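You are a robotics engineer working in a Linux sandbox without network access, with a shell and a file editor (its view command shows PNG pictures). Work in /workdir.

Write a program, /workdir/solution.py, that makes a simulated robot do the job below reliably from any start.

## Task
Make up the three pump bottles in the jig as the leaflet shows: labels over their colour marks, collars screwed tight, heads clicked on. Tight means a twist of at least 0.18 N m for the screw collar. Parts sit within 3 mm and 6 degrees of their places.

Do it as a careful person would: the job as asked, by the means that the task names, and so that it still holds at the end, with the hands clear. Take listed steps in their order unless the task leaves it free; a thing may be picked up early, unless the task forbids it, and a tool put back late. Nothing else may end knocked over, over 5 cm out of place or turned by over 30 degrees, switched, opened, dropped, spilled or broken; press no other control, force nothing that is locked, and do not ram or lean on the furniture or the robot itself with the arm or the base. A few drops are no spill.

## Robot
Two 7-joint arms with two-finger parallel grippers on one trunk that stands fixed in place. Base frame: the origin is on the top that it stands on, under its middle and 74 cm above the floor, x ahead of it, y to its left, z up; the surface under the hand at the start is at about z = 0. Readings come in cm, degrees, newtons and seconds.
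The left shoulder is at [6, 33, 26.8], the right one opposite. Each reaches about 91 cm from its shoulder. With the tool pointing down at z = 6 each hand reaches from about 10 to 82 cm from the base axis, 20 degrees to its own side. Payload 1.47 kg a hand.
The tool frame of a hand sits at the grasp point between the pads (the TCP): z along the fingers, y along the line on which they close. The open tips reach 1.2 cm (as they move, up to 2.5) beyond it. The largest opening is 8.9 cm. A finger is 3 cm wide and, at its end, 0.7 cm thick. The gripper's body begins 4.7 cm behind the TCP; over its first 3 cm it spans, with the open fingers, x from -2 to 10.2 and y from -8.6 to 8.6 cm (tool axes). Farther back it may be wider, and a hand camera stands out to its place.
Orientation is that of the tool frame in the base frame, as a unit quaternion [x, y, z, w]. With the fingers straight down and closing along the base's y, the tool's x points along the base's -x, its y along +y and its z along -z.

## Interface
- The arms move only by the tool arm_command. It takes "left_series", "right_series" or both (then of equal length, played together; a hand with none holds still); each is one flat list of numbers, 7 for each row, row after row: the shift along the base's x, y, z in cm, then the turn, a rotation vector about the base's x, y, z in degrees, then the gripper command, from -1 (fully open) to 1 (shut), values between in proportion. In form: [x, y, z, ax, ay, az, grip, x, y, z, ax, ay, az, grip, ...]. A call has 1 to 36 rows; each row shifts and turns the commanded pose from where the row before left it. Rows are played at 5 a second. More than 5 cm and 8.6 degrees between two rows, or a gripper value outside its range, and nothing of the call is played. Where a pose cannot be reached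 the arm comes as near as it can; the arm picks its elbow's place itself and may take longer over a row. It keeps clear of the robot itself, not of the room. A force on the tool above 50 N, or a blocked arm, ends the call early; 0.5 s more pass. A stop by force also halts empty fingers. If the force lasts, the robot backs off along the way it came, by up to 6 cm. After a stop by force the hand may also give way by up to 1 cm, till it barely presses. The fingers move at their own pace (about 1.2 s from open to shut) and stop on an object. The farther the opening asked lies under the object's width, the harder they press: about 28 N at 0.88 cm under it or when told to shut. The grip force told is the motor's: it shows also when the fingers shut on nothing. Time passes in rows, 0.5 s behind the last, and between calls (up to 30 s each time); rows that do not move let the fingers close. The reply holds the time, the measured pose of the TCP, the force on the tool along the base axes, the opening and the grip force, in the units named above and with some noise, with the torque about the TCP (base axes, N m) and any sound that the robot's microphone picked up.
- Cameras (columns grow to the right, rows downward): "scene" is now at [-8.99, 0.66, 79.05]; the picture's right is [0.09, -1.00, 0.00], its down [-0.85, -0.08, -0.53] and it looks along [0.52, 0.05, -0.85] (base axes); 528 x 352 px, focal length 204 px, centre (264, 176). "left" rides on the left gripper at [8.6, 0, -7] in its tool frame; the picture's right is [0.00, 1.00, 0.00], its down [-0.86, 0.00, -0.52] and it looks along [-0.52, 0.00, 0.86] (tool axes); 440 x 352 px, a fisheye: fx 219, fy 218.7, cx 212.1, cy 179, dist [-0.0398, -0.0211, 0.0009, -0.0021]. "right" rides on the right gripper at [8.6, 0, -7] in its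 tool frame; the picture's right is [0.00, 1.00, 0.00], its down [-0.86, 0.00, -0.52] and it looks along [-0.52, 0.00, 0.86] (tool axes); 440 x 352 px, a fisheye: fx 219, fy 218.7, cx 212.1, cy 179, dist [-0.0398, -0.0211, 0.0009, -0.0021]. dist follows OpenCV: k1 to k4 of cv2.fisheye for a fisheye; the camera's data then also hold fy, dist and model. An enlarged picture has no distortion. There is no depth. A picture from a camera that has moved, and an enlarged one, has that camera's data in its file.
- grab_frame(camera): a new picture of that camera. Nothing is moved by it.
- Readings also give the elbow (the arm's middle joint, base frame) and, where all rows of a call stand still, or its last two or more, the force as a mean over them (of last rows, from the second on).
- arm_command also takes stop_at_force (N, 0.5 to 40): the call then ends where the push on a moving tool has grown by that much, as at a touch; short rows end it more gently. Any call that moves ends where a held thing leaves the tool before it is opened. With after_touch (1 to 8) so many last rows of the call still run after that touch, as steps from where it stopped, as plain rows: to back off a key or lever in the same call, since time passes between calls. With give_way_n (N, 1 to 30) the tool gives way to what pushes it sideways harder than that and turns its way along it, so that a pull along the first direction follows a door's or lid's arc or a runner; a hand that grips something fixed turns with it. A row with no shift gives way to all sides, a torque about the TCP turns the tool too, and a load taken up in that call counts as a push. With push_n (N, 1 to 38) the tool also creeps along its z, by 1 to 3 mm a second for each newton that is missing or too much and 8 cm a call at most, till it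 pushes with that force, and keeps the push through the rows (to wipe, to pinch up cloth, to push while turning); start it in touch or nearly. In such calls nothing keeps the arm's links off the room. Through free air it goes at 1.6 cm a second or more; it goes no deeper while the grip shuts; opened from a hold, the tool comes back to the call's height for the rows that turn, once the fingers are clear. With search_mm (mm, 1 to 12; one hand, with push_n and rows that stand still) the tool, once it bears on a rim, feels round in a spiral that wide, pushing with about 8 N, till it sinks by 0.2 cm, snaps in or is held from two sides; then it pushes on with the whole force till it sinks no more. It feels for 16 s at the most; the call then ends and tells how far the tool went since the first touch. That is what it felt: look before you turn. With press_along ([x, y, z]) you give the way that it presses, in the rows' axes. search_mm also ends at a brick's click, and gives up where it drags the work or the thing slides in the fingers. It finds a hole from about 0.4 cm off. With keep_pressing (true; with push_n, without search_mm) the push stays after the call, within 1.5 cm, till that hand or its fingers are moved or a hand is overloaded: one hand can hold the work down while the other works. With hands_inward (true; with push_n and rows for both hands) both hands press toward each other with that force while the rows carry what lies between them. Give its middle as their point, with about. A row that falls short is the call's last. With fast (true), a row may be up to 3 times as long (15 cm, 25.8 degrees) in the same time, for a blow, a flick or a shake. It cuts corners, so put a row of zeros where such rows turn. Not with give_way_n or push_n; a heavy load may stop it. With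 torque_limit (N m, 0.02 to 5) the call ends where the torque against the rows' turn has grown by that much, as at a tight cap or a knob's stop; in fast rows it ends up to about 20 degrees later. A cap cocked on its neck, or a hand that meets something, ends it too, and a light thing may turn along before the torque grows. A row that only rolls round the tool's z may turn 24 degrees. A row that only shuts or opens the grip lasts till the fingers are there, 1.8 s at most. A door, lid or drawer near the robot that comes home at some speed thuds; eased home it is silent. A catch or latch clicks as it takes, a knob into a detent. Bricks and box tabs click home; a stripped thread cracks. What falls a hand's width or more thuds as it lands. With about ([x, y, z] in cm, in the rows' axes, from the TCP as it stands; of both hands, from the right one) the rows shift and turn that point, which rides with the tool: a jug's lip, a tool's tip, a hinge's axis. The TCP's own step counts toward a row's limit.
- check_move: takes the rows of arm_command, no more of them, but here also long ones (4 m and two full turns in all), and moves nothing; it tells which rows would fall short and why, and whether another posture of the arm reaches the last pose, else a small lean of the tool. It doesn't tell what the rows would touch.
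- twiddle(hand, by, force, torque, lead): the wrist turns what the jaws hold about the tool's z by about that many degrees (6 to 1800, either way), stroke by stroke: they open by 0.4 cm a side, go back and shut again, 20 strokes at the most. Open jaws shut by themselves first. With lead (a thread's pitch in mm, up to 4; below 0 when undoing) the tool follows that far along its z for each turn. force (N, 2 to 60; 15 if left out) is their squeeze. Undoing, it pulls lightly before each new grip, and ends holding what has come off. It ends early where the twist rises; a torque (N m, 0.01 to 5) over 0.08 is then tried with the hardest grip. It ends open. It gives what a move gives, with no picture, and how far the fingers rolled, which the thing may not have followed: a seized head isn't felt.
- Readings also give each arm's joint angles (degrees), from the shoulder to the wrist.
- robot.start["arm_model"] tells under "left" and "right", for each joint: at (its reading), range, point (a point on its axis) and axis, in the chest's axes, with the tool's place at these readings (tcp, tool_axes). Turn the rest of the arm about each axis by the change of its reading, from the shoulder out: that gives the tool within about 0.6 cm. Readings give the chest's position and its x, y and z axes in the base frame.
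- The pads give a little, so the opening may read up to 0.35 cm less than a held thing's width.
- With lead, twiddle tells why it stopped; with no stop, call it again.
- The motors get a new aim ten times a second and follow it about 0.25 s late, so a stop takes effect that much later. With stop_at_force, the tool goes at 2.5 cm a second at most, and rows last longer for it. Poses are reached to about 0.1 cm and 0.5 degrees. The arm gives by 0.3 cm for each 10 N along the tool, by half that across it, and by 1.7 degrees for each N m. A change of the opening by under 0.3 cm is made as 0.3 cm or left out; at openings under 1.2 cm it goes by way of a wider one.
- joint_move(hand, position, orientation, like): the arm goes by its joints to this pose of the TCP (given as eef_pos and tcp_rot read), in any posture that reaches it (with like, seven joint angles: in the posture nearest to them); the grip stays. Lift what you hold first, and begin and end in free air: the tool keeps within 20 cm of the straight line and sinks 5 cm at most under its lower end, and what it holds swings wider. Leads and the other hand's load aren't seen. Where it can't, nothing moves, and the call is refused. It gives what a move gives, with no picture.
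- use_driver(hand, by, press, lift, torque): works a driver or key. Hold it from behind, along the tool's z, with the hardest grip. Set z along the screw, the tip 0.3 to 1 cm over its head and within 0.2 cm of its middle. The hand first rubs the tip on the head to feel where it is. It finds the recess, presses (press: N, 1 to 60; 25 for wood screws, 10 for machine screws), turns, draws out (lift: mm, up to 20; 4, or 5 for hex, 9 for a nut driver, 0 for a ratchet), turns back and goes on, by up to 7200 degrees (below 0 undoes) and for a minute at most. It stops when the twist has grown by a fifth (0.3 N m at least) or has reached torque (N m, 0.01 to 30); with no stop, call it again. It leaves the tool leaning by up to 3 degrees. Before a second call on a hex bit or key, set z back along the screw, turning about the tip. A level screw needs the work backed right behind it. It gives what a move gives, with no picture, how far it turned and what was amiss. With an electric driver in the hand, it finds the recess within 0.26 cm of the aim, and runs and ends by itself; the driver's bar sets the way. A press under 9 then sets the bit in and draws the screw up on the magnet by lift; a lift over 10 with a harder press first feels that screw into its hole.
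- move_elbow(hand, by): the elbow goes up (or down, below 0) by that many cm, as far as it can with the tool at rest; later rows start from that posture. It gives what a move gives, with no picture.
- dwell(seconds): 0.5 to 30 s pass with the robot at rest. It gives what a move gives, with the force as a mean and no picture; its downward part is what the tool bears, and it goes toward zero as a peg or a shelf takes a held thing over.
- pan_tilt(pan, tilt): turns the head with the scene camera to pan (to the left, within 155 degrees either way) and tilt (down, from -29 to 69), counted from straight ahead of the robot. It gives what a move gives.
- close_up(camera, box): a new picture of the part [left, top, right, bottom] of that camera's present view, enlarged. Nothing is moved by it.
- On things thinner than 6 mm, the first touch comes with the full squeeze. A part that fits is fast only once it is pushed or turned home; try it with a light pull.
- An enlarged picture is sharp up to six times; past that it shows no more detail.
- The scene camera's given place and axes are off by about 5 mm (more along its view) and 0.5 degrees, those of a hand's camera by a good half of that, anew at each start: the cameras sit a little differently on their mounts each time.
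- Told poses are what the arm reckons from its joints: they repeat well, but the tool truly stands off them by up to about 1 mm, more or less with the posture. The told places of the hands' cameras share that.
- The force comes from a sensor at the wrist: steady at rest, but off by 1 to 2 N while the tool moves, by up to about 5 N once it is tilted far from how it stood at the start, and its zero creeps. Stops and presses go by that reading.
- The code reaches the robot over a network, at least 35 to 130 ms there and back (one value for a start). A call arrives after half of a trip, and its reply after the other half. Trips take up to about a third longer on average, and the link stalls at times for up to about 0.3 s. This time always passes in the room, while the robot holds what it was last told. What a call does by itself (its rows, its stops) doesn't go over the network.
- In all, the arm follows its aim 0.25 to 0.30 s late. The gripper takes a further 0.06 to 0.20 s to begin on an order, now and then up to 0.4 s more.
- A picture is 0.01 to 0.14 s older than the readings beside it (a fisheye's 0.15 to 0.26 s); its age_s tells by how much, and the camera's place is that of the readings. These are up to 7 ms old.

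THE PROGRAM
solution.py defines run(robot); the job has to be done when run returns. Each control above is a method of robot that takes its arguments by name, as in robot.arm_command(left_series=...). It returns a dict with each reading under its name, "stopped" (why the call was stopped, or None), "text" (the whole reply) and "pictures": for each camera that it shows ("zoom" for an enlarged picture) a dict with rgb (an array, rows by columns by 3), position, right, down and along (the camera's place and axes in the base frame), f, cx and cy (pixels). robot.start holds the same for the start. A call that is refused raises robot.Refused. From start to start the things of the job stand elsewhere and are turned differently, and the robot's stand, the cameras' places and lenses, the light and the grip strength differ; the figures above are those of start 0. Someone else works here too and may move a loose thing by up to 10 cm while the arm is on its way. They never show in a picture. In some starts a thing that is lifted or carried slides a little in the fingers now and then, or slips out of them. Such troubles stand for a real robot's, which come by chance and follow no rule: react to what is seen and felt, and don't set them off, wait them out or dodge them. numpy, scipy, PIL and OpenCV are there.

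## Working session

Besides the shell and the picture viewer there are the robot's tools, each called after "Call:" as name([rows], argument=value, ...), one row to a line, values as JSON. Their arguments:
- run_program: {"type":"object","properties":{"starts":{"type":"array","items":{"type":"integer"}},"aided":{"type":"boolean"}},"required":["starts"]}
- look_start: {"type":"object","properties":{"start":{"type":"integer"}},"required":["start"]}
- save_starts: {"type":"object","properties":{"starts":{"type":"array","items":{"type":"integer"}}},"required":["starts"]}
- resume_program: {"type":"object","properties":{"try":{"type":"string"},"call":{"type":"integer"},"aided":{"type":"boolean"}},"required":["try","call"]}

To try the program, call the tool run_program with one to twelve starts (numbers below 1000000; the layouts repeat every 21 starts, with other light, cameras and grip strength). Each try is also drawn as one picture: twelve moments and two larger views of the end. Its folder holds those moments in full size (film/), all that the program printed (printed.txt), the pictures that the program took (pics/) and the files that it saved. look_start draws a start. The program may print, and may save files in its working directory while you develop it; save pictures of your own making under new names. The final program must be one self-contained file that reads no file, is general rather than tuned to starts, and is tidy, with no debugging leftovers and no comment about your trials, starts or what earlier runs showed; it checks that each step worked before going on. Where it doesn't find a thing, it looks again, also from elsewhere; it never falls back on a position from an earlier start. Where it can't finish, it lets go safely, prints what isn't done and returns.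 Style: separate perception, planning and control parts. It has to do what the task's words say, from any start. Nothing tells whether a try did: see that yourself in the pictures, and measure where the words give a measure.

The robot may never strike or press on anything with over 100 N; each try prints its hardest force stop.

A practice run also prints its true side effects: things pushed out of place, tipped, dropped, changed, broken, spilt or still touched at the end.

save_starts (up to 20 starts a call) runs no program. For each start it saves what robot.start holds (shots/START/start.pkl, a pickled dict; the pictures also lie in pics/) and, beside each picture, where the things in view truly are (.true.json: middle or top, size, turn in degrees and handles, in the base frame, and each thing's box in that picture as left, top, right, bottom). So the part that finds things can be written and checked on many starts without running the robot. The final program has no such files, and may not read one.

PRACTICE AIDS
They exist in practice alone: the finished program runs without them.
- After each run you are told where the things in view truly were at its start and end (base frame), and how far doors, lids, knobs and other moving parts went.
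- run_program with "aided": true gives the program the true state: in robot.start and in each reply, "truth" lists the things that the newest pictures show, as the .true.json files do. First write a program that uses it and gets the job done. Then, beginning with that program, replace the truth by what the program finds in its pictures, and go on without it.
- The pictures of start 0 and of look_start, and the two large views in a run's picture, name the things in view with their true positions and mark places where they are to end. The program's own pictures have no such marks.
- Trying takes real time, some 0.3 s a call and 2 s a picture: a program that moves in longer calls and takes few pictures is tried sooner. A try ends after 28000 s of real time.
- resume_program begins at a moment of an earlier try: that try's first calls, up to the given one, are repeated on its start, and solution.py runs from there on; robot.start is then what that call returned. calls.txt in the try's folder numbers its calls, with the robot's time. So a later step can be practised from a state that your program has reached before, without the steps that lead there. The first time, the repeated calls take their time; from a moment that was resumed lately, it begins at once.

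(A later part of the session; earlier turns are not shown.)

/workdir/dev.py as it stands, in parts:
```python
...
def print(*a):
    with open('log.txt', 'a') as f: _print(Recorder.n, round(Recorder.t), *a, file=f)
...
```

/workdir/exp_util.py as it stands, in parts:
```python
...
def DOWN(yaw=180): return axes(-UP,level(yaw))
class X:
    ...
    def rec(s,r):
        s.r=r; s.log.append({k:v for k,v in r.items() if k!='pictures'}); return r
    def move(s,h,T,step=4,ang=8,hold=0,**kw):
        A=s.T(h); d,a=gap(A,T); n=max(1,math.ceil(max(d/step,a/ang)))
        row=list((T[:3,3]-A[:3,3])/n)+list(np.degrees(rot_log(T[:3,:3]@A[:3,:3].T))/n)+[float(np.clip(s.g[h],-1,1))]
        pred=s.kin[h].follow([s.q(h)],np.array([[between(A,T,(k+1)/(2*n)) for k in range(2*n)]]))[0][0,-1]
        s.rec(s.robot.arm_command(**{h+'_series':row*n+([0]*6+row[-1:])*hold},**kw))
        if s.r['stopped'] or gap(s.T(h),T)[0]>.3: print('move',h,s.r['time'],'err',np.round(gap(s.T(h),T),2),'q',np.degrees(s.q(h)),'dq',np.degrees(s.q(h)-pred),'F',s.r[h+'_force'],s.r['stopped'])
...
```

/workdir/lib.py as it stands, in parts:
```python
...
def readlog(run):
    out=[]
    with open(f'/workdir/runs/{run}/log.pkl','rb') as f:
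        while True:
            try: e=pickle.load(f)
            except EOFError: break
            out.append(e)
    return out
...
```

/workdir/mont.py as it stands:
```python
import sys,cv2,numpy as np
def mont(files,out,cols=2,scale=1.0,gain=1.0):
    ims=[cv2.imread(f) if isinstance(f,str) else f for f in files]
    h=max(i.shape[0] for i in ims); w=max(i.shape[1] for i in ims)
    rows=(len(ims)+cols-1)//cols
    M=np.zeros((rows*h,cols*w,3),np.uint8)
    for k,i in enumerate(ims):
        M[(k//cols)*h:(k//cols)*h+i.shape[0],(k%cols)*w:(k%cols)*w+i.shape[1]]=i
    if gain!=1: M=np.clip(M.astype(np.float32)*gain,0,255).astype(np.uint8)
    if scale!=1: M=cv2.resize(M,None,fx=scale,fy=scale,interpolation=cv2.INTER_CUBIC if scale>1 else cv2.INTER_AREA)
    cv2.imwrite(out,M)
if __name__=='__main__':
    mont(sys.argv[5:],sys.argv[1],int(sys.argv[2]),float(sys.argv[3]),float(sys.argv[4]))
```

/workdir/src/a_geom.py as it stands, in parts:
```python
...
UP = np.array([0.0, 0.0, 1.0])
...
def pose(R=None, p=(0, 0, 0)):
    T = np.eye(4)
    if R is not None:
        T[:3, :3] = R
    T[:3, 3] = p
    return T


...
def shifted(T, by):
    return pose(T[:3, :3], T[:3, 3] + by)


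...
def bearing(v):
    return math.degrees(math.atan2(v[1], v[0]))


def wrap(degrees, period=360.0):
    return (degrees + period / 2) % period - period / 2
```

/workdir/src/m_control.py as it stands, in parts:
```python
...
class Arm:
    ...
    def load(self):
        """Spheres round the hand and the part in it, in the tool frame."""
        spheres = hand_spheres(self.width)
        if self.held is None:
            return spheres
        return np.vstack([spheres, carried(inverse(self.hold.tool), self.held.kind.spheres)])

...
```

```bash
cd /workdir; cat > t23.py <<'E'
# presses: force and moment about the head's foot just before the click or at the end
from lib import *
for run in sys.argv[1:]:
    log=[e for e in readlog(run) if e[0]!='note']; seq=[]
    for n,(name,kw,r) in enumerate(log):
        k=next((k for k in kw if k.endswith('series')),None)
        if k and len(kw[k])==21 and abs(kw[k][2]+.18)<1e-6:
            h=k[:-7]
            if not seq: p=log[n-1][2]; F0=np.array(p[h+'_force']); M0=np.array(p[h+'_wrist_torque']); z0=p[h+'_eef_pos'][2]
            F=np.array(r[h+'_force'])-F0; M=np.array(r[h+'_wrist_torque'])-M0; R=Rotation.from_quat(r[h+'_tcp_rot']).as_matrix()
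            Mt=M*100-np.cross((0,0,-2.44),F); Mf=M*100-np.cross((0,0,-2.44-2.1),F)
            seq.append((n,F,np.array([-Mt[1],Mt[0]])/F[2],np.hypot(*Mf[:2])/F[2],np.degrees(R[:2,2]),r[h+'_eef_pos'][2]-z0,r.get('heard'),wrap(bearing(R[:,0]),180)))
        elif seq:
            s=seq[-2] if seq[-1][6] and len(seq)>1 else seq[-1]
            print(run[4:],h[0],s[0],'F',s[1].round(1),'cop',s[2],'lever %.2f'%s[3],'tilt',s[4].round(1),'dz %.2f'%s[5],'yaw %.0f'%s[7],seq[-1][6]); seq=[]
E
python3 t23.py $(cd runs; ls -d 016_start0 017*); awk '$1>=440 && $1<=600' runs/017_start33/log.txt | grep -v "## arm_command stopped in row.*force\|candidate\|locate\|  press\|in hand" | cut -c1-150 | head -40
```

```text
start0 r 719 F [-1.8 -2.2 31.2] cop [-0.08 -0.24] lever 0.10 tilt [0.7 1.3] dz -0.39 yaw 45 snap
start0 r 795 F [-2.5 -0.5 23.1] cop [-0.56  0.31] lever 0.49 tilt [0.6 1.3] dz -0.51 yaw -30 snap
start20 r 706 F [-0.3 -1.  19.8] cop [-0.01 -0.18] lever 0.08 tilt [0.7 0.8] dz -0.18 yaw 15 snap
start20 r 770 F [-2.5 -1.5 42.8] cop [-0.25  0.23] lever 0.33 tilt [1.6 1.3] dz -0.39 yaw -15 None
start20 l 838 F [-4.2  0.6 44.5] cop [ 0.01 -0.03] lever 0.21 tilt [ 2.  -1.5] dz -0.40 yaw 15 None
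start20 l 876 F [-1.7  2.7 42.3] cop [-0.14  0.01] lever 0.14 tilt [ 1.7 -2. ] dz -0.08 yaw 60 None
start20 l 902 F [-1.4  5.2 42.2] cop [-0.04  0.29] lever 0.05 tilt [ 1.7 -1.1] dz -0.06 yaw 60 None
start20 l 936 F [-2.2  4.1 40.2] cop [-0.07  0.17] lever 0.06 tilt [ 1.4 -1.2] dz -0.07 yaw 60 snap
start20 l 953 F [-0.2  1.6 14. ] cop [-0.25  0.15] lever 0.24 tilt [ 0.2 -0.6] dz -0.14 yaw 60 snap
start22 r 601 F [-3.2 -1.2 41.1] cop [-0.44 -0.  ] lever 0.29 tilt [1.2 1.3] dz -0.34 yaw -15 snap
start22 r 658 F [-2.1 -0.5 16.9] cop [-0.05 -0.34] lever 0.35 tilt [0.8 0.2] dz -0.19 yaw 15 snap
start22 r 728 F [-1.9 -0.4 22.1] cop [-0.38 -0.  ] lever 0.20 tilt [0.8 0.5] dz -0.26 yaw -15 snap
start26 r 663 F [-0.3 -1.5 17.2] cop [-0.42  0.1 ] lever 0.48 tilt [0.4 0.6] dz -0.46 yaw -15 snap
start26 r 745 F [-9.7 -5.2 44.6] cop [0.37 0.22] lever 0.95 tilt [1.6 0.4] dz -0.38 yaw 75 None
start26 r 803 F [-1.1 -0.4 19.8] cop [-0.27 -0.15] lever 0.19 tilt [0.7 0.3] dz -0.24 yaw -15 snap
start33 l 590 F [-0.3  0.6 23.3] cop [-0.18  0.15] lever 0.18 tilt [ 0.8 -1.1] dz -0.60 yaw -15 snap
start33 l 691 F [-3.2  2.  42.1] cop [-0.12  0.22] lever 0.12 tilt [ 1.5 -1.7] dz -0.49 yaw -15 None
start33 r 751 F [-3.8 -0.8 21.1] cop [ 0.11 -0.  ] lever 0.49 tilt [0.6 0.7] dz -0.22 yaw 15 snap
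start33 l 784 F [-0.8  0.2 16.5] cop [-0.12  0.27] lever 0.25 tilt [ 0.6 -1. ] dz -0.07 yaw -45 snap
start9 l 579 F [-1.5  2.  21.8] cop [-0.38  0.05] lever 0.28 tilt [ 0.6 -0.7] dz -0.44 yaw -15 snap
start9 l 641 F [-2.1  0.9 20. ] cop [0.01 0.44] lever 0.41 tilt [ 0.8 -0.9] dz -0.20 yaw 0 snap
442 697 fit collar [0. 0.] 3 0.06 [ 0.1 -2.2  0.7]
451 712 confirm collar 0.68 [ 0.14 -0.13  0.  ] 0.1 [ 38.96 -13.93  12.48]
456 718 grip collar 3.12 3.2
458 720 collar touch 0.005822231089053886
459 772    twiddle ['fingers rolled: 720.0', 'strokes: 6'] [38.94, -14.01, 14.74]
460 798    ## twiddle the twist at the wrist rose to the torque asked for None
460 798    twiddle ['fingers rolled: 214.0', 'strokes: 4'] [39.04, -13.99, 14.6]
469 810 plan collar [ 52.36 -30.85   0.59] 26 right cost 3.0 w 3.1 pitch 0 mount
475 823 confirm collar 0.7 [-0.01  0.03  0.03] 0.0 [ 52.34 -30.82   0.61]
480 829 grip collar 3.12 3.1
489 838 aim insert 0.7 [ 0.05 -0.08  0.  ] [38.98  2.99 13.03]
494 847 fit collar [0. 0.] 3 0.47 [-0.6 -0.2  0.2]
496 849 fit collar [0. 0.] 8 -0.02 [-1.7  0.   5.2]
503 858 confirm collar 0.77 [-0.02  0.07  0.01] 0.0 [38.97  3.07 12.49]
512 868 grip collar 3.12 3.1
514 871 collar touch -0.015178297499572224
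515 922    twiddle ['fingers rolled: 720.0', 'strokes: 6'] [38.91, 2.92, 14.61]
516 949    ## twiddle the twist at the wrist rose to the torque asked for None
516 949    twiddle ['fingers rolled: 178.0', 'strokes: 4'] [38.9, 2.92, 14.48]
527 957 inspect collar 1 0.87 [-0.04  0.02 -0.04] 0.2 123.8
527 957 inspect collar 2 0.79 [ 0.09 -0.21 -0.03] 1.0 -4.2
527 957 inspect collar 0 0.73 [-0.01 -0.   -0.02] 0.3 -42.0
533 967 plan head [ 20.7  -26.77  -0.09] 0 left cost 3.1 w 2.6 pitch 0 mount
540 986 confirm head 0.71 [-0.05  0.01  0.01] 0.1 [ 20.65 -26.76  -0.08]
549 996 grip head 2.6 2.56
556 1008 aim collar 0.65 [-0.01  0.07  0.  ] [ 38.9  -13.94  11.75]
565 1018 fit head [0. 0.] 3 0.4 [-0.9 -0.4  0.7]
572 1025 confirm head 0.7 [ 0.33 -0.13  0.01] 0.5 [ 39.24 -14.08  15.94]
576 1031 head touch 0.4861504972143038
591 1049    ## arm_command None snap
```

```bash
cd /workdir; cat > exp9.py <<'E'
class Click(Exception): pass
def run(robot):
    x=X(robot); h='left'; x.g[h]=g=1; Z=(0,0,0); ab=dict(about=[0,0,-2.44]); F=lambda:np.array(x.r[h+'_force'])
    def do(rows,**kw):
        x.rec(robot.arm_command(**{h+'_series':[float(v) for r in list(rows)+[Z,Z] for v in (*(*r,0,0,0)[:6],g)]},**ab))
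        print('  ',x.r[h+'_eef_pos'],F(),np.degrees(x.T(h)[:2,2]).round(1),x.r.get('heard') or '',end='')
        if x.r.get('heard'): raise Click
    def lateral():
        for k in range(4): do([(*np.clip(F()[:2]*.06,-.15,.15),0)])
    def upright():
        for k in range(2): do([(0,0,0,*np.degrees(np.cross(x.T(h)[:3,2],-UP)))])
    def roll(): do([(0,0,0,0,0,5)]*2+[(0,0,0,0,0,-5)]*4+[(0,0,0,0,0,5)]*2)
    def more(): do([(0,0,-.18)]*3)
    def attempt(steps):
        try:
            for f in steps: print('\n'+f.__name__,end=''); f()
        except Click: pass
        print()
    T=x.T(h); attempt([lateral,upright,lateral,roll,more,lateral,upright,roll])
    x.move(h,shifted(x.T(h),(0,0,5))); T1=pose(DOWN(bearing(T[:3,0])),(39.05,4.42,21.6)); x.move(h,shifted(T1,(0,0,2))); x.move(h,T1); x.move(h,shifted(T1,(0,0,-1.5)),step=.2,stop_at_force=3)
    attempt([more,more,more,roll,upright,lateral,more,roll,upright,lateral]); x.move(h,shifted(x.T(h),(0,0,5)))
E
cat src/a_geom.py src/b_world.py src/k_kin.py exp_util.py exp9.py > solution.py
```

```text
(no output)
```

Call:
resume_program(try="runs/017_start20", call=867)

```text
start 20: the program ran to its end; ended at 1494 s after 27 calls; force stops 0; side effects: none; picture: runs/022_start20/film.png
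truly, at the start (base frame, cm): pink refill bottle middle [15.0, 5.8, 2.2], turned -65.0 degrees; pump insert middle [46.0, 37.5, 7.7], turned -90.0 degrees; green refill bottle middle [24.2, 32.8, 6.3], turned 47.0 degrees; pump insert middle [46.0, 31.5, 7.7], turned -90.0 degrees; blue refill bottle middle [49.8, 8.0, 6.3], turned 140.0 degrees; pump insert middle [46.0, 25.5, 7.7], turned -90.0 degrees; screw collar middle [48.3, -23.3, 1.8], turned 175.0 degrees; pump head middle [29.4, 8.7, 2.2], turned -147.0 degrees; screw collar middle [48.3, -13.2, 1.8], turned -85.0 degrees; pump head middle [43.5, -17.3, 2.2], turned -168.0 degrees; screw collar middle [49.3, -28.0, 1.8], turned 3.0 degrees; pump head middle [30.6, -29.7, 2.2], turned -161.0 degrees; bottle jig middle [39.0, 4.5, 3.1], turned -90.0 degrees; pump kit board middle [37.0, 4.5, 5.2], turned -90.0 degrees; pump bottle leaflet middle [64.7, 5.7, 13.3], turned -89.0 degrees
truly, at the end (base frame, cm): pink refill bottle middle [39.1, 13.0, 7.7], turned -90.0 degrees; pump insert middle [39.1, 13.0, 10.5], turned -119.0 degrees; green refill bottle middle [39.1, 4.4, 7.7], turned -90.0 degrees; pump insert middle [39.1, 4.4, 10.5], turned -126.0 degrees; blue refill bottle middle [39.1, -4.0, 7.7], turned -90.0 degrees; pump insert middle [39.0, -4.0, 10.5], turned -123.0 degrees; screw collar middle [39.1, 13.0, 12.7], turned 44.0 degrees; pump head middle [38.0, 13.0, 16.7], turned -89.0 degrees; screw collar middle [39.1, 4.4, 12.7], turned 101.0 degrees; pump head middle [38.0, -4.0, 16.8], turned -92.0 degrees; screw collar middle [39.1, -4.0, 12.7], turned -129.0 degrees; pump head middle [38.0, 4.4, 16.8], turned -91.0 degrees; bottle jig middle [39.0, 4.5, 3.1], turned -90.0 degrees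; pump kit board middle [37.0, 4.5, 5.2], turned -90.0 degrees; pump bottle leaflet middle [64.7, 5.7, 13.3], turned -89.0 degrees

lateral   [38.98, -3.96, 20.81] [-0.3  0.3 22. ] [ 0.8 -1.2]    [38.98, -3.96, 20.81] [-0.6  0.6 21.8] [ 0.8 -1.2]    [38.93, -3.93, 20.81] [ 0.9 -0.3 21.5] [ 0.9 -1.2]    [38.95, -3.95, 20.8] [-0.1  0.9 21.8] [ 0.9 -1.2] 
upright   [39.0, -4.02, 20.81] [ 0.1  0.3 21.8] [-0.1  0.1]    [39.0, -4.02, 20.81] [ 0.3  0.3 22. ] [-0.1  0.1] 
lateral   [39.0, -4.02, 20.81] [ 0.1  0.3 22. ] [-0.1  0.1]    [39.0, -4.01, 20.81] [ 0.  -0.3 21.8] [-0.1  0.1]    [39.0, -4.01, 20.81] [ 0.3  0.  21.7] [-0.1  0.1]    [39.0, -4.01, 20.81] [-0.1 -0.4 21.7] [-0.1  0.1] 
roll   [38.97, -3.96, 20.67] [ 0.4 -1.2 20.1] [0. 0.] 
more   [39.05, -4.05, 20.69] [-2.   1.7 28.3] [ 0.2 -0. ] 
lateral   [39.01, -4.01, 20.69] [-0.2  0.5 27.4] [ 0.2 -0.1]    [39.0, -4.0, 20.69] [-0.2  0.2 27.3] [ 0.4 -0.2]    [39.0, -4.0, 20.68] [-0.2  0.  27.1] [ 0.4 -0.2]    [39.0, -4.0, 20.68] [-0.1 -0.3 27.2] [ 0.4 -0.2] 
upright   [39.03, -3.96, 20.69] [ 0.2 -0.5 27.1] [-0.2 -0.1]    [39.01, -3.96, 20.69] [ 0.3 -0.3 27.1] [0.3 0. ] 
roll   [38.98, -3.93, 20.52] [-0.2 -0.9 23.8] [-0.  -0.2] snap
move left 1484.3 err [1.91 1.53] q [ 44.8   4.5   3.5 109.8  -0.2  67.2 -71.7] dq [-0.33  0.67  0.35  1.85 -0.12 -0.94  0.26] F [0.5, 0.5, 0.5] None
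move left 1488.1 err [0.73 0.26] q [ 40.5  -4.8   0.5 125.7  -0.1  59.3 -78.9] dq [-0.04 -0.36  0.19 -0.87 -0.13  1.43  0.27] F [0.1, 0.4, 0.8] stopped in row 7 (left hand): the force on the tool changed by as much as was asked; the commanded pose now lies on the row's line, as far along as the tool got

more   [39.08, 4.38, 20.82] [-0.9  1.2  8.2] [ 0.4 -0.4] 
more   [39.18, 4.28, 20.61] [-1.3  2.5 14.5] [ 0.4 -0.5] 
more   [39.25, 4.25, 20.44] [-3.   3.2 19.1] [ 0.6 -0.7] snap
move left 1494.0 err [1.29 0.58] q [ 40.1  -7.1   0.7 122.4   0.3  64.3 -79.4] dq [-0.18  0.23  0.24  1.57  0.02 -1.31 -0.03] F [0.1, -0.2, -0.1] None
```

```bash
cd /workdir && ls && wc -l src/*.py && cat build.py ed.py
```

```text
build.py
cam0.py
carve.py
cs.py
dev.py
ed.py
exp1.py
exp2.py
exp3.py
exp4.py
exp5.py
exp6.py
exp7.py
exp8.py
exp9.py
exp_util.py
fake.py
gather.py
kin0.py
lay.py
lib.py
meas.py
mont.py
ov.py
pics
replay.py
runs
shots
show.py
solution.py
src
start0
t1.py
t10.py
t11.py
t12.py
t13.py
t14.py
t15.py
t16.py
t17.py
t18.py
t19.py
t2.py
t20.py
t21.py
t22.py
t23.py
t3.py
t4.py
t5.py
t6.py
t7.py
t7s.py
t8.py
t9.py
v
    96 src/a_geom.py
   314 src/b_world.py
   151 src/c_view.py
    95 src/d_colour.py
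   167 src/e_fit.py
   180 src/f_find.py
   102 src/k_kin.py
   274 src/l_plan.py
   274 src/l_reach.py
   174 src/m_control.py
   218 src/p_eyes.py
   170 src/q_skills.py
   157 src/r_job.py
  2372 total
import glob,sys
src=''.join(open(f).read() for f in sorted(glob.glob('/workdir/src/*.py')))
for f in sys.argv[1:]: src+=open(f).read()
open('/workdir/solution.py','w').write(src); compile(src,'solution.py','exec'); print(len(src.splitlines()),'lines')
def sub(f,a,b,n=1):
    f=f if '/' in f or f.endswith('.py') else __import__('glob').glob('/workdir/src/%s*.py'%f)[0]
    s=open(f).read(); assert a in s,(f,a); open(f,'w').write(s.replace(a,b) if n==0 else s.replace(a,b,n))
def span(f,a,b,new):
    """replace from marker a up to (not including) marker b (None = end)"""
    f=f if '/' in f or f.endswith('.py') else __import__('glob').glob('/workdir/src/%s*.py'%f)[0]
    s=open(f).read(); i=s.index(a); j=len(s) if b is None else s.index(b,i+1); open(f,'w').write(s[:i]+new+s[j:])
```

```bash
cd /workdir && cat src/a_geom.py src/b_world.py
```

```text
import collections
import contextlib
import functools
import itertools
import math

import cv2
import numpy as np
from scipy.sparse.csgraph import dijkstra
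from scipy.spatial.distance import cdist
from scipy.spatial.transform import Rotation

UP = np.array([0.0, 0.0, 1.0])


def unit(v):
    v = np.asarray(v, float)
    return v / np.maximum(np.linalg.norm(v, axis=-1, keepdims=True), 1e-12)


def turn(axis, degrees):
    return Rotation.from_rotvec(unit(axis) * math.radians(degrees)).as_matrix()


def rot_log(R):
    return Rotation.from_matrix(R).as_rotvec()


def rot_exp(v):
    return Rotation.from_rotvec(v).as_matrix()


def pose(R=None, p=(0, 0, 0)):
    T = np.eye(4)
    if R is not None:
        T[:3, :3] = R
    T[:3, 3] = p
    return T


def inverse(T):
    return pose(T[:3, :3].T, -T[:3, :3].T @ T[:3, 3])


def apply(T, points):
    return np.asarray(points, float) @ T[:3, :3].T + T[:3, 3]


def carried(poses, spheres):
    """Spheres (x, y, z, radius) of one frame, with that frame at each of the poses."""
    centres = spheres[:, :3] @ np.swapaxes(poses[..., :3, :3], -1, -2) + poses[..., None, :3, 3]
    return np.concatenate([centres, np.broadcast_to(spheres[:, 3:], (*centres.shape[:-1], 1))], axis=-1)


def shifted(T, by):
    return pose(T[:3, :3], T[:3, 3] + by)


def between(A, B, s):
    """The pose a fraction s along the straight way from A to B."""
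    spin = rot_log(B[:3, :3] @ A[:3, :3].T)
    return pose(rot_exp(spin * s) @ A[:3, :3], A[:3, 3] + (B[:3, 3] - A[:3, 3]) * s)


def gap(A, B):
    """Distance (cm) and angle (degrees) between two poses."""
    return (float(np.linalg.norm(A[:3, 3] - B[:3, 3])),
            math.degrees(np.linalg.norm(rot_log(A[:3, :3] @ B[:3, :3].T))))


def angle(a, b):
    return math.degrees(math.acos(float(np.clip(unit(a) @ unit(b), -1, 1))))


def align(a, b):
    """The least rotation that takes the direction a to b."""
    return turn(np.cross(a, b), angle(a, b))


def axes(z, x):
    """A rotation with the given z axis and its x axis as near to x as can be."""
    z = unit(z)
    y = unit(np.cross(z, x))
    return np.column_stack([np.cross(y, z), y, z])


def level(degrees):
    return np.array([math.cos(math.radians(degrees)), math.sin(math.radians(degrees)), 0.0])


def bearing(v):
    return math.degrees(math.atan2(v[1], v[0]))


def wrap(degrees, period=360.0):
    return (degrees + period / 2) % period - period / 2


# ---------------------------------------------------------------------------------------------
# What the things of the job are like. Lengths are in cm.
# ---------------------------------------------------------------------------------------------

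class Piece:
    """A convex body of level rings (z, radius[, straight half length in x, and in y])."""

    def __init__(self, *rings, at=(0.0, 0.0)):
        rings = np.array([(*r, 0, 0)[:4] for r in rings], float)
        around = (np.arange(32) + 0.5) * np.pi / 16
        circle = np.column_stack([np.cos(around), np.sin(around)])
        outline = at + rings[:, 1, None, None] * circle + rings[:, None, 2:] * np.sign(circle)
        heights = np.broadcast_to(rings[:, 0, None, None], (len(rings), 32, 1))
        self.points = np.unique(np.concatenate([outline, heights], axis=2).reshape(-1, 3), axis=0)
        widest = rings[np.argmax(rings[:, 1:] @ (2, 1, 1))]
        self.corner = widest[1]
        self.half = np.append(widest[2:] + widest[1], np.ptp(rings[:, 0]) / 2)
        self.centre = np.append(at, rings[:, 0].min() + self.half[2])

    def spheres(self):
        """Spheres that roughly cover the piece."""
        longest = np.argmax(self.half)
        radius = np.linalg.norm(np.delete(self.half, longest)) * 0.9
        along = np.eye(3)[longest] * max(self.half[longest] - radius / 2, 0)
        return beads(self.centre - along, self.centre + along, radius, 1.2)


def block(xs, ys, zs):
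    half = (np.ptp(xs) / 2, np.ptp(ys) / 2)
    return Piece((zs[0], 0, *half), (zs[1], 0, *half), at=(np.mean(xs), np.mean(ys)))


def beads(a, b, radius, spacing=0.8):
    """Spheres (x, y, z, radius) in a row from a to b."""
    count = math.ceil(math.dist(a, b) / (radius * spacing)) + 1
    return np.column_stack([np.linspace(a, b, count), np.full(count, radius)])


class Thing:
    """Pieces at a pose in the base frame."""

    def __init__(self, name, pieces, T):
        self.name, self.pieces, self.T = name, pieces, T

    def points(self, T=None):
        return apply(self.T if T is None else T, np.vstack([p.points for p in self.pieces]))


BOARD_TOP, JIG_TOP, POCKET_FLOOR, RACK_TOP = 0.9, 5.3, 2.3, 10.3
POCKET_HALF = 2.3
POCKET_PLACES = (8.5, 0.0, -8.5)
RACK_HOLES = ((7.0, 21.0), (7.0, 27.0), (7.0, 33.0))
RACK_SHELVES = ((7.0, 24.0), (7.0, 30.0))
COLOURS = ("pink", "green", "blue")

# The work place in the bench frame, whose origin lies on the table under the middle of the jig.
BOARD_SPAN = ((-17.0, 13.0), (-37.0, 37.0))
JIG_SPAN = ((-4.5, 4.5), (-13.5, 13.5))
RACK_SPAN = ((5.0, 9.0), (18.0, 36.0))
TABLE_SPANS = (((-44.5, 35.5), (-44.0, 60.5)), ((-44.5, -9.5), (-61.5, -44.0)))
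FIXTURES = {
    "table": [block(*span, (-9, 0)) for span in TABLE_SPANS],
    "board": [block(*BOARD_SPAN, (-1, BOARD_TOP))],
    "pegs": [Piece((0, 0.25), (1.7, 0.25), at=(-10.0, y)) for y in (-20.2, -26.7, -33.2)],
    "jig": [block(*JIG_SPAN, (BOARD_TOP, JIG_TOP))],
    "rack": [block(*RACK_SPAN, (BOARD_TOP, RACK_TOP))],
    "walls": [block((-9, 60), (-90, -45.5), (-80, 200)), block((-120, 0), (-90, -62), (-80, 200)),
              block((37, 60), (-90, 150), (-80, 200)), block((12, 40), (-50, 150), (61, 90)),
              block((23, 40), (-50, 150), (49, 62))],
}
LEAFLET_FOOT, LEAFLET_LEAN, LEAFLET_HALF, LEAFLET_LENGTH = 15.5, 27.0, 21.0, 29.7
LEAFLET = [block((0, 14), (-LEAFLET_HALF - 1, LEAFLET_HALF + 1), (0, LEAFLET_LENGTH))]
PART_CEILING = 12.0


class Grip:
    """Two sides of a part that lie `width` apart over some heights, at these turns about the z axis of `frame`."""

    def __init__(self, width, heights, rolls=range(0, 360, 15), cost=0.0, frame=np.eye(4)):
        self.width, self.heights, self.rolls, self.cost, self.frame = width, heights, rolls, cost, frame


class Shape:
    """What a camera sees of a thing: the outline of some pieces, and the edges of flat faces and holes.

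    Each of the `rims` is a ring, the way it faces along z, and whether it is brighter inside.
    """

    def __init__(self, pieces, rims):
        self.outlined, self.rims = pieces, rims
        self.points = np.vstack([p.points for p in pieces])
        self.bottom, self.top = self.points[:, 2].min(), self.points[:, 2].max()
        self.middle = np.array([0.0, 0.0, (self.bottom + self.top) / 2])
        self.size = np.linalg.norm(self.points - self.middle, axis=1).max()


class Kind(Shape):
    """A kind of part. Its frame has z up as it is mounted and x toward its label or spout.

    `showing` are the pieces that stay in sight when it is mounted. `rests` are the ways in which it
    lies on level ground and `leans` some in which it lies on an edge, each with the turn about the
    vertical after which it looks the same. Its shape repeats after a turn by `symmetry` about its
    axis (0 for a round part). `seat` is the height of its frame when it is mounted, and it perches
    `perch` above that till it is made fast. Above the perch, it can safely be let go below `caught`,
    clears what it goes onto at `entry`, and is lined up with that at `hover`.
    """

    def __init__(self, name, pieces, rims, rests, symmetry, grips, seat, caught, entry, hover,
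                 perch=0.0, leans=(), showing=None):
        super().__init__(pieces, rims)
        self.name, self.pieces, self.sunk = name, pieces, Shape(showing or pieces, rims)
        self.rests, self.leans, self.symmetry, self.grips = rests, list(leans), symmetry, grips
        self.seat, self.perch, self.caught, self.entry, self.hover = seat, perch, caught, entry, hover
        self.width = grips[0].width
        self.spheres = np.vstack([piece.spheres() for piece in pieces])

    def levelled(self, R):
        """The resting orientation nearest to R."""
        ups = []
        for rest, _ in self.rests:
            spin = bearing(R[2]) - bearing(rest[2])
            ups.append(turn(UP, round(spin / self.symmetry) * self.symmetry if self.symmetry else spin) @ rest[2])
        return align(R @ max(ups, key=lambda up: up @ R[2]), UP) @ R

    def laid(self, R, place):
        """The pose in which it is turned by R and has its middle over a place on the ground."""
        T = pose(R, place - R @ self.middle)
        return shifted(T, (place[2] - apply(T, self.points)[:, 2].min()) * UP)


def tipped(degrees, roll=0):
    return turn((1, 0, 0), degrees) @ turn(UP, roll)


def bottle_pieces(foot):
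    rings = (*foot, (8.3, 1.45), (8.85, 1.25), (9.15, 0.75))
    return [Piece(*[(z, 0.75, half, half) for z, half in rings]), Piece((9.15, 1.22), (10.5, 1.22), (10.75, 1.15))]


INSERT_TOP = [Piece((0, 1.15), (0.2, 1.15)), Piece((0.2, 0.68), (2.3, 0.68), (2.4, 0.55)),
              Piece((2.4, 0.35), (3.5, 0.35), (3.6, 0.27))]
BOTTLE = Kind("bottle", bottle_pieces([(0, 1.3), (0.15, 1.45)]), showing=bottle_pieces([(2.9, 1.45)]),
              rims=[(Piece((10.75, 0.85)), 1, -1)],
              rests=[(tipped(0), 90), (tipped(90), 360), (tipped(90, 45), 360)], symmetry=90,
              grips=[Grip(4.4, (0.5, 8.3), range(0, 360, 90)), Grip(5.6, (0.5, 8.3), range(45, 360, 90), cost=4.0)],
              seat=POCKET_FLOOR, caught=1.5, entry=3.0, hover=6.0)
INSERT = Kind("insert", INSERT_TOP + [Piece((-3.3, 0.2), (-2.5, 0.75), (0, 0.75)), Piece((-8.8, 0.2), (-3.3, 0.2))],
              showing=INSERT_TOP, rims=[(Piece((3.6, 0.27)), 1, 1)], rests=[(tipped(84), 360)], symmetry=0,
              grips=[Grip(1.36, (0.2, 2.3))], seat=13.1, caught=2.0, entry=8.8, hover=11.0)
COLLAR = Kind("collar", [Piece((0, 1.55), (0.05, 1.6), (1.75, 1.6), (1.8, 1.55))],
              rims=[(Piece((1.8, 0.73)), 1, -1), (Piece((0, 1.35)), -1, -1)],
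              rests=[(tipped(0), 0), (tipped(180), 0), (tipped(90), 360)], leans=[(tipped(25), 360), (tipped(155), 360)],
              symmetry=0, grips=[Grip(3.12, (0.05, 1.75))], seat=11.8, perch=0.7, caught=0.4, entry=4.2, hover=7.0)
HEAD = Kind("head",
            [Piece((1.25, 1.18), (1.5, 1.29), (2.25, 1.29), (2.5, 1.17)), Piece((0, 0.77), (0.07, 0.84), (1.25, 0.84)),
             Piece(*[(z, 0.02, 1.13, half) for z, half in ((1.7, 0.23), (1.85, 0.38), (2.2, 0.38), (2.35, 0.23))],
                   at=(2.15, 0))],
            rims=[], rests=[(tipped(0), 360), (tipped(180), 360), (tipped(90, -16), 360), (tipped(-90, 16), 360)],
            symmetry=360, grips=[Grip(2.6, (1.4, 2.3), (0, 15, 165, 180, 195, 345)), Grip(1.66, (0.05, 1.2), cost=0.3),
                                 Grip(2.5, (-0.8, 0.8), (0, 180), 2.0, pose(tipped(90), (0, 0, 1.25)))],
            seat=15.5, perch=0.45, caught=0.4, entry=0.75, hover=4.5)
STACK = (BOTTLE, INSERT, COLLAR, HEAD)


class Part(Thing):
    """A part of the kit. It is `propped` while it sits in a hole or on another part.

    `pocket` is where it has been mounted, `fast` whether the work on it is done there, and
    `checked` whether it has been seen to sit right.
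    """

    def __init__(self, kind, T, colour=None, propped=False, pocket=None):
        super().__init__(f"{colour} {kind.name}" if colour else kind.name, kind.pieces, T)
        self.kind, self.colour, self.propped = kind, colour, propped
        self.pocket, self.fast, self.checked = pocket, False, False

    @property
    def tilt(self):
        return angle(self.T[:3, 2], UP)

    @property
    def shape(self):
        return self.kind.sunk if self.propped else self.kind

    @property
    def middle(self):
        return apply(self.T, self.shape.middle)


class World:
    """What is known of the bench and the parts on it. `doubt` is how far off the bench may be."""

    UNSEEN = [block((-22, 35), (-60, 60), (0, PART_CEILING))]

    def __init__(self, bench, leaflet):
        self.bench, self.leaflet, self.doubt = bench, leaflet, 2.0
        self.parts, self.marks = [], None
        self.surveyed, self.last_seen = False, None

    def fixtures(self):
        things = [Thing(name, pieces, self.bench) for name, pieces in FIXTURES.items()]
        return things + [Thing("post", pieces, T) for pieces, T in POST] + [Thing("leaflet", LEAFLET, self.leaflet)]

    def unseen(self):
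        """The room in which a loose part may stand unnoticed."""
        return Thing("unseen", self.UNSEEN, self.bench)

    def obstacles(self):
        return self.fixtures() + self.parts + ([] if self.surveyed else [self.unseen()])

    def loose(self, kind):
        return [part for part in self.parts if part.kind is kind and part.pocket is None]

    def mounted(self, kind, pocket):
        return next((part for part in self.parts if part.kind is kind and part.pocket == pocket), None)

    def under(self, kind, pocket):
        """The part onto which one of this kind goes; None for a bottle or where it is not there yet."""
        return None if kind is BOTTLE else self.mounted(STACK[STACK.index(kind) - 1], pocket)

    def covered(self, part):
        """Whether the next part has been mounted on a mounted one."""
        return any(other.pocket == part.pocket and self.under(other.kind, other.pocket) is part for other in self.parts)

    def vacant(self, kind):
        """The pockets that are ready for a part of this kind."""
        return [pocket for pocket in range(len(POCKET_PLACES))
                if not self.mounted(kind, pocket) and (kind is BOTTLE or self.under(kind, pocket))]

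    def suits(self, part, pocket):
        return part.colour in (None, self.marks[pocket])

    def missing(self):
        """Stand-ins for the parts whose places are not known."""
        names = collections.Counter(part.name for part in self.parts)
        kit = [Part(kind, pose(), colour if kind is BOTTLE else None) for kind in STACK for colour in COLOURS]
        return [part for k, part in enumerate(kit) if sum(p.name == part.name for p in kit[:k + 1]) > names[part.name]]

    def unsettle(self, place):
        """Notes that the parts round a place may have moved: the loose ones have to be found anew."""
        near = [part for part in self.parts if math.dist(part.middle[:2], place[:2]) < 14]
        for part in near:
            part.checked = False
        self.parts = [part for part in self.parts if part not in near or part.pocket is not None]
        self.surveyed, self.last_seen = False, place

    def seat(self, kind, pocket):
        """The pose of a mounted part, with its label or spout to the front."""
        T = self.bench @ pose(turn(UP, 180), (0, POCKET_PLACES[pocket], kind.seat))
        if self.under(kind, pocket):
            T[:2, 3] = self.under(kind, pocket).middle[:2]
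        return T

    def grounded(self, points):
        """The points of the table, board, jig or rack that lie under points of the base frame."""
        local = apply(inverse(self.bench), points)
        local[..., 2] = np.select([within(local, span) for span in (JIG_SPAN, RACK_SPAN, BOARD_SPAN)],
                                  [JIG_TOP, RACK_TOP, BOARD_TOP], 0.0)
        return apply(self.bench, local)

    def on_table(self, points, margin=0.0):
        local = apply(inverse(self.bench), points)
        return np.any([within(local, span, margin) for span in TABLE_SPANS], axis=0)


def within(points, span, margin=0.0):
    return np.all([(points[..., i] > low + margin) & (points[..., i] < high - margin)
                   for i, (low, high) in enumerate(span)], axis=0)


# ---------------------------------------------------------------------------------------------
# What the robot is like.
# ---------------------------------------------------------------------------------------------

WIDEST = 8.9
POST = [([Piece((0, 5.0), (1.5, 5.0)), block((-3, 3), (-3, 3), (0, 12))], pose()),
        ([block((-3, 3), (-3, 3), (0, 70))], pose(turn((0, 1, 0), -12), (0, 0, 8)))]

# Capsules round the left arm with all joints at zero, from its foot: link, two ends, radius.
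LINKS = [(0, (0, 0, 2), (0, 0, 14), 6.0), (1, (0, 0, 16), (0, 0, 27), 5.4),
         (2, (0, -7.5, 26.8), (0, -7.5, 42), 5.0), (2, (0, -7.5, 42), (0, 0, 42), 5.0),
         (3, (0, 0, 44), (1, -1, 53), 4.8), (3, (5.25, -2, 56.1), (5.25, 6.5, 56.1), 5.0),
         (4, (5.25, 6.5, 56.1), (-2.5, 6.5, 65.5), 4.9), (4, (-2.5, 6.5, 65.5), (-2.5, 0, 65.5), 4.7),
         (4, (-2.5, 0, 65.5), (-2.5, 0, 76), 4.4), (5, (-2.5, 1, 77), (-2.5, 7, 84), 3.8),
         (5, (-2.5, 7, 84), (-2.5, 6.5, 90.4), 4.0), (6, (-2.5, 4, 90.4), (-2.5, 0, 90.4), 4.2),
         (6, (-2.5, 0, 90.4), (-10.6, 0, 89.9), 4.3), (6, (-10.1, 0, 90.4), (-10.1, 0, 99), 4.1)]
LENS = np.array([8.6, 0.0, -7.0])
CAMERA_MOUNT = pose(axes((-0.517, 0, 0.856), (0, 1, 0)), LENS)


def finger_reach(width):
    """How far the finger tips reach beyond the tool's centre point at an opening."""
    return math.sqrt(5.5 ** 2 - (width / 2 - 0.9) ** 2) - 2.99


def hand_spheres(width):
    """Spheres round the gripper and its camera, in the tool frame."""
    y, tip = width / 2, finger_reach(width)
    finger = [beads((-1.15, y + 0.4, z), (1.15, y + 0.4, z), 0.4, 2) for z in tip - 0.4 - 0.85 * np.arange(5)]
    finger += [np.array([(x, y + 0.35, tip - 0.15, 0.15) for x in (-1.35, 1.35)]),
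               beads((0, y + 0.7, tip - 1.8), (0, y + 0.9, tip - 4.2), 0.7, 1.5)]
    for x in (-0.5, 0.5):
        finger += [beads((x, y + 1.2, tip - 5.2), (x, y + 3.0, tip - 7.8), 1.15, 1.4),
                   beads((x, y + 0.6, tip - 5.3), (x, 2.0, -6.0), 0.9, 2.0)]
    finger += [beads((0, y + 3.0, tip - 7.8), (0, 4.5, -9.0), 1.2, 1.4)]
    finger = np.vstack(finger)
    body = [beads((0, -3.2, z), (0, 3.2, z), r) for z, r in ((-6.7, 2.1), (-8.5, 2.9))]
    body += [beads((x, -3.9, -5.8), (x, 3.9, -5.8), 1.1, 1.5) for x in (-1.1, 1.1)]
    body += [beads((0, -1.8, z), (0, 1.8, z), 3.8) for z in (-11.0, -14.0)]
    body += [np.array([(0, 0, -17.5, 4.2), (0, 5.3, -18, 1.6), (-4.2, 0, -10, 2.5), (9.2, 0, -8.3, 2.1)]),
             beads((4, 0, -12.3), (8, 0, -9.3), 1.0, 1.5)]
    return np.vstack([finger, finger * (1, -1, 1, 1)] + body)
```

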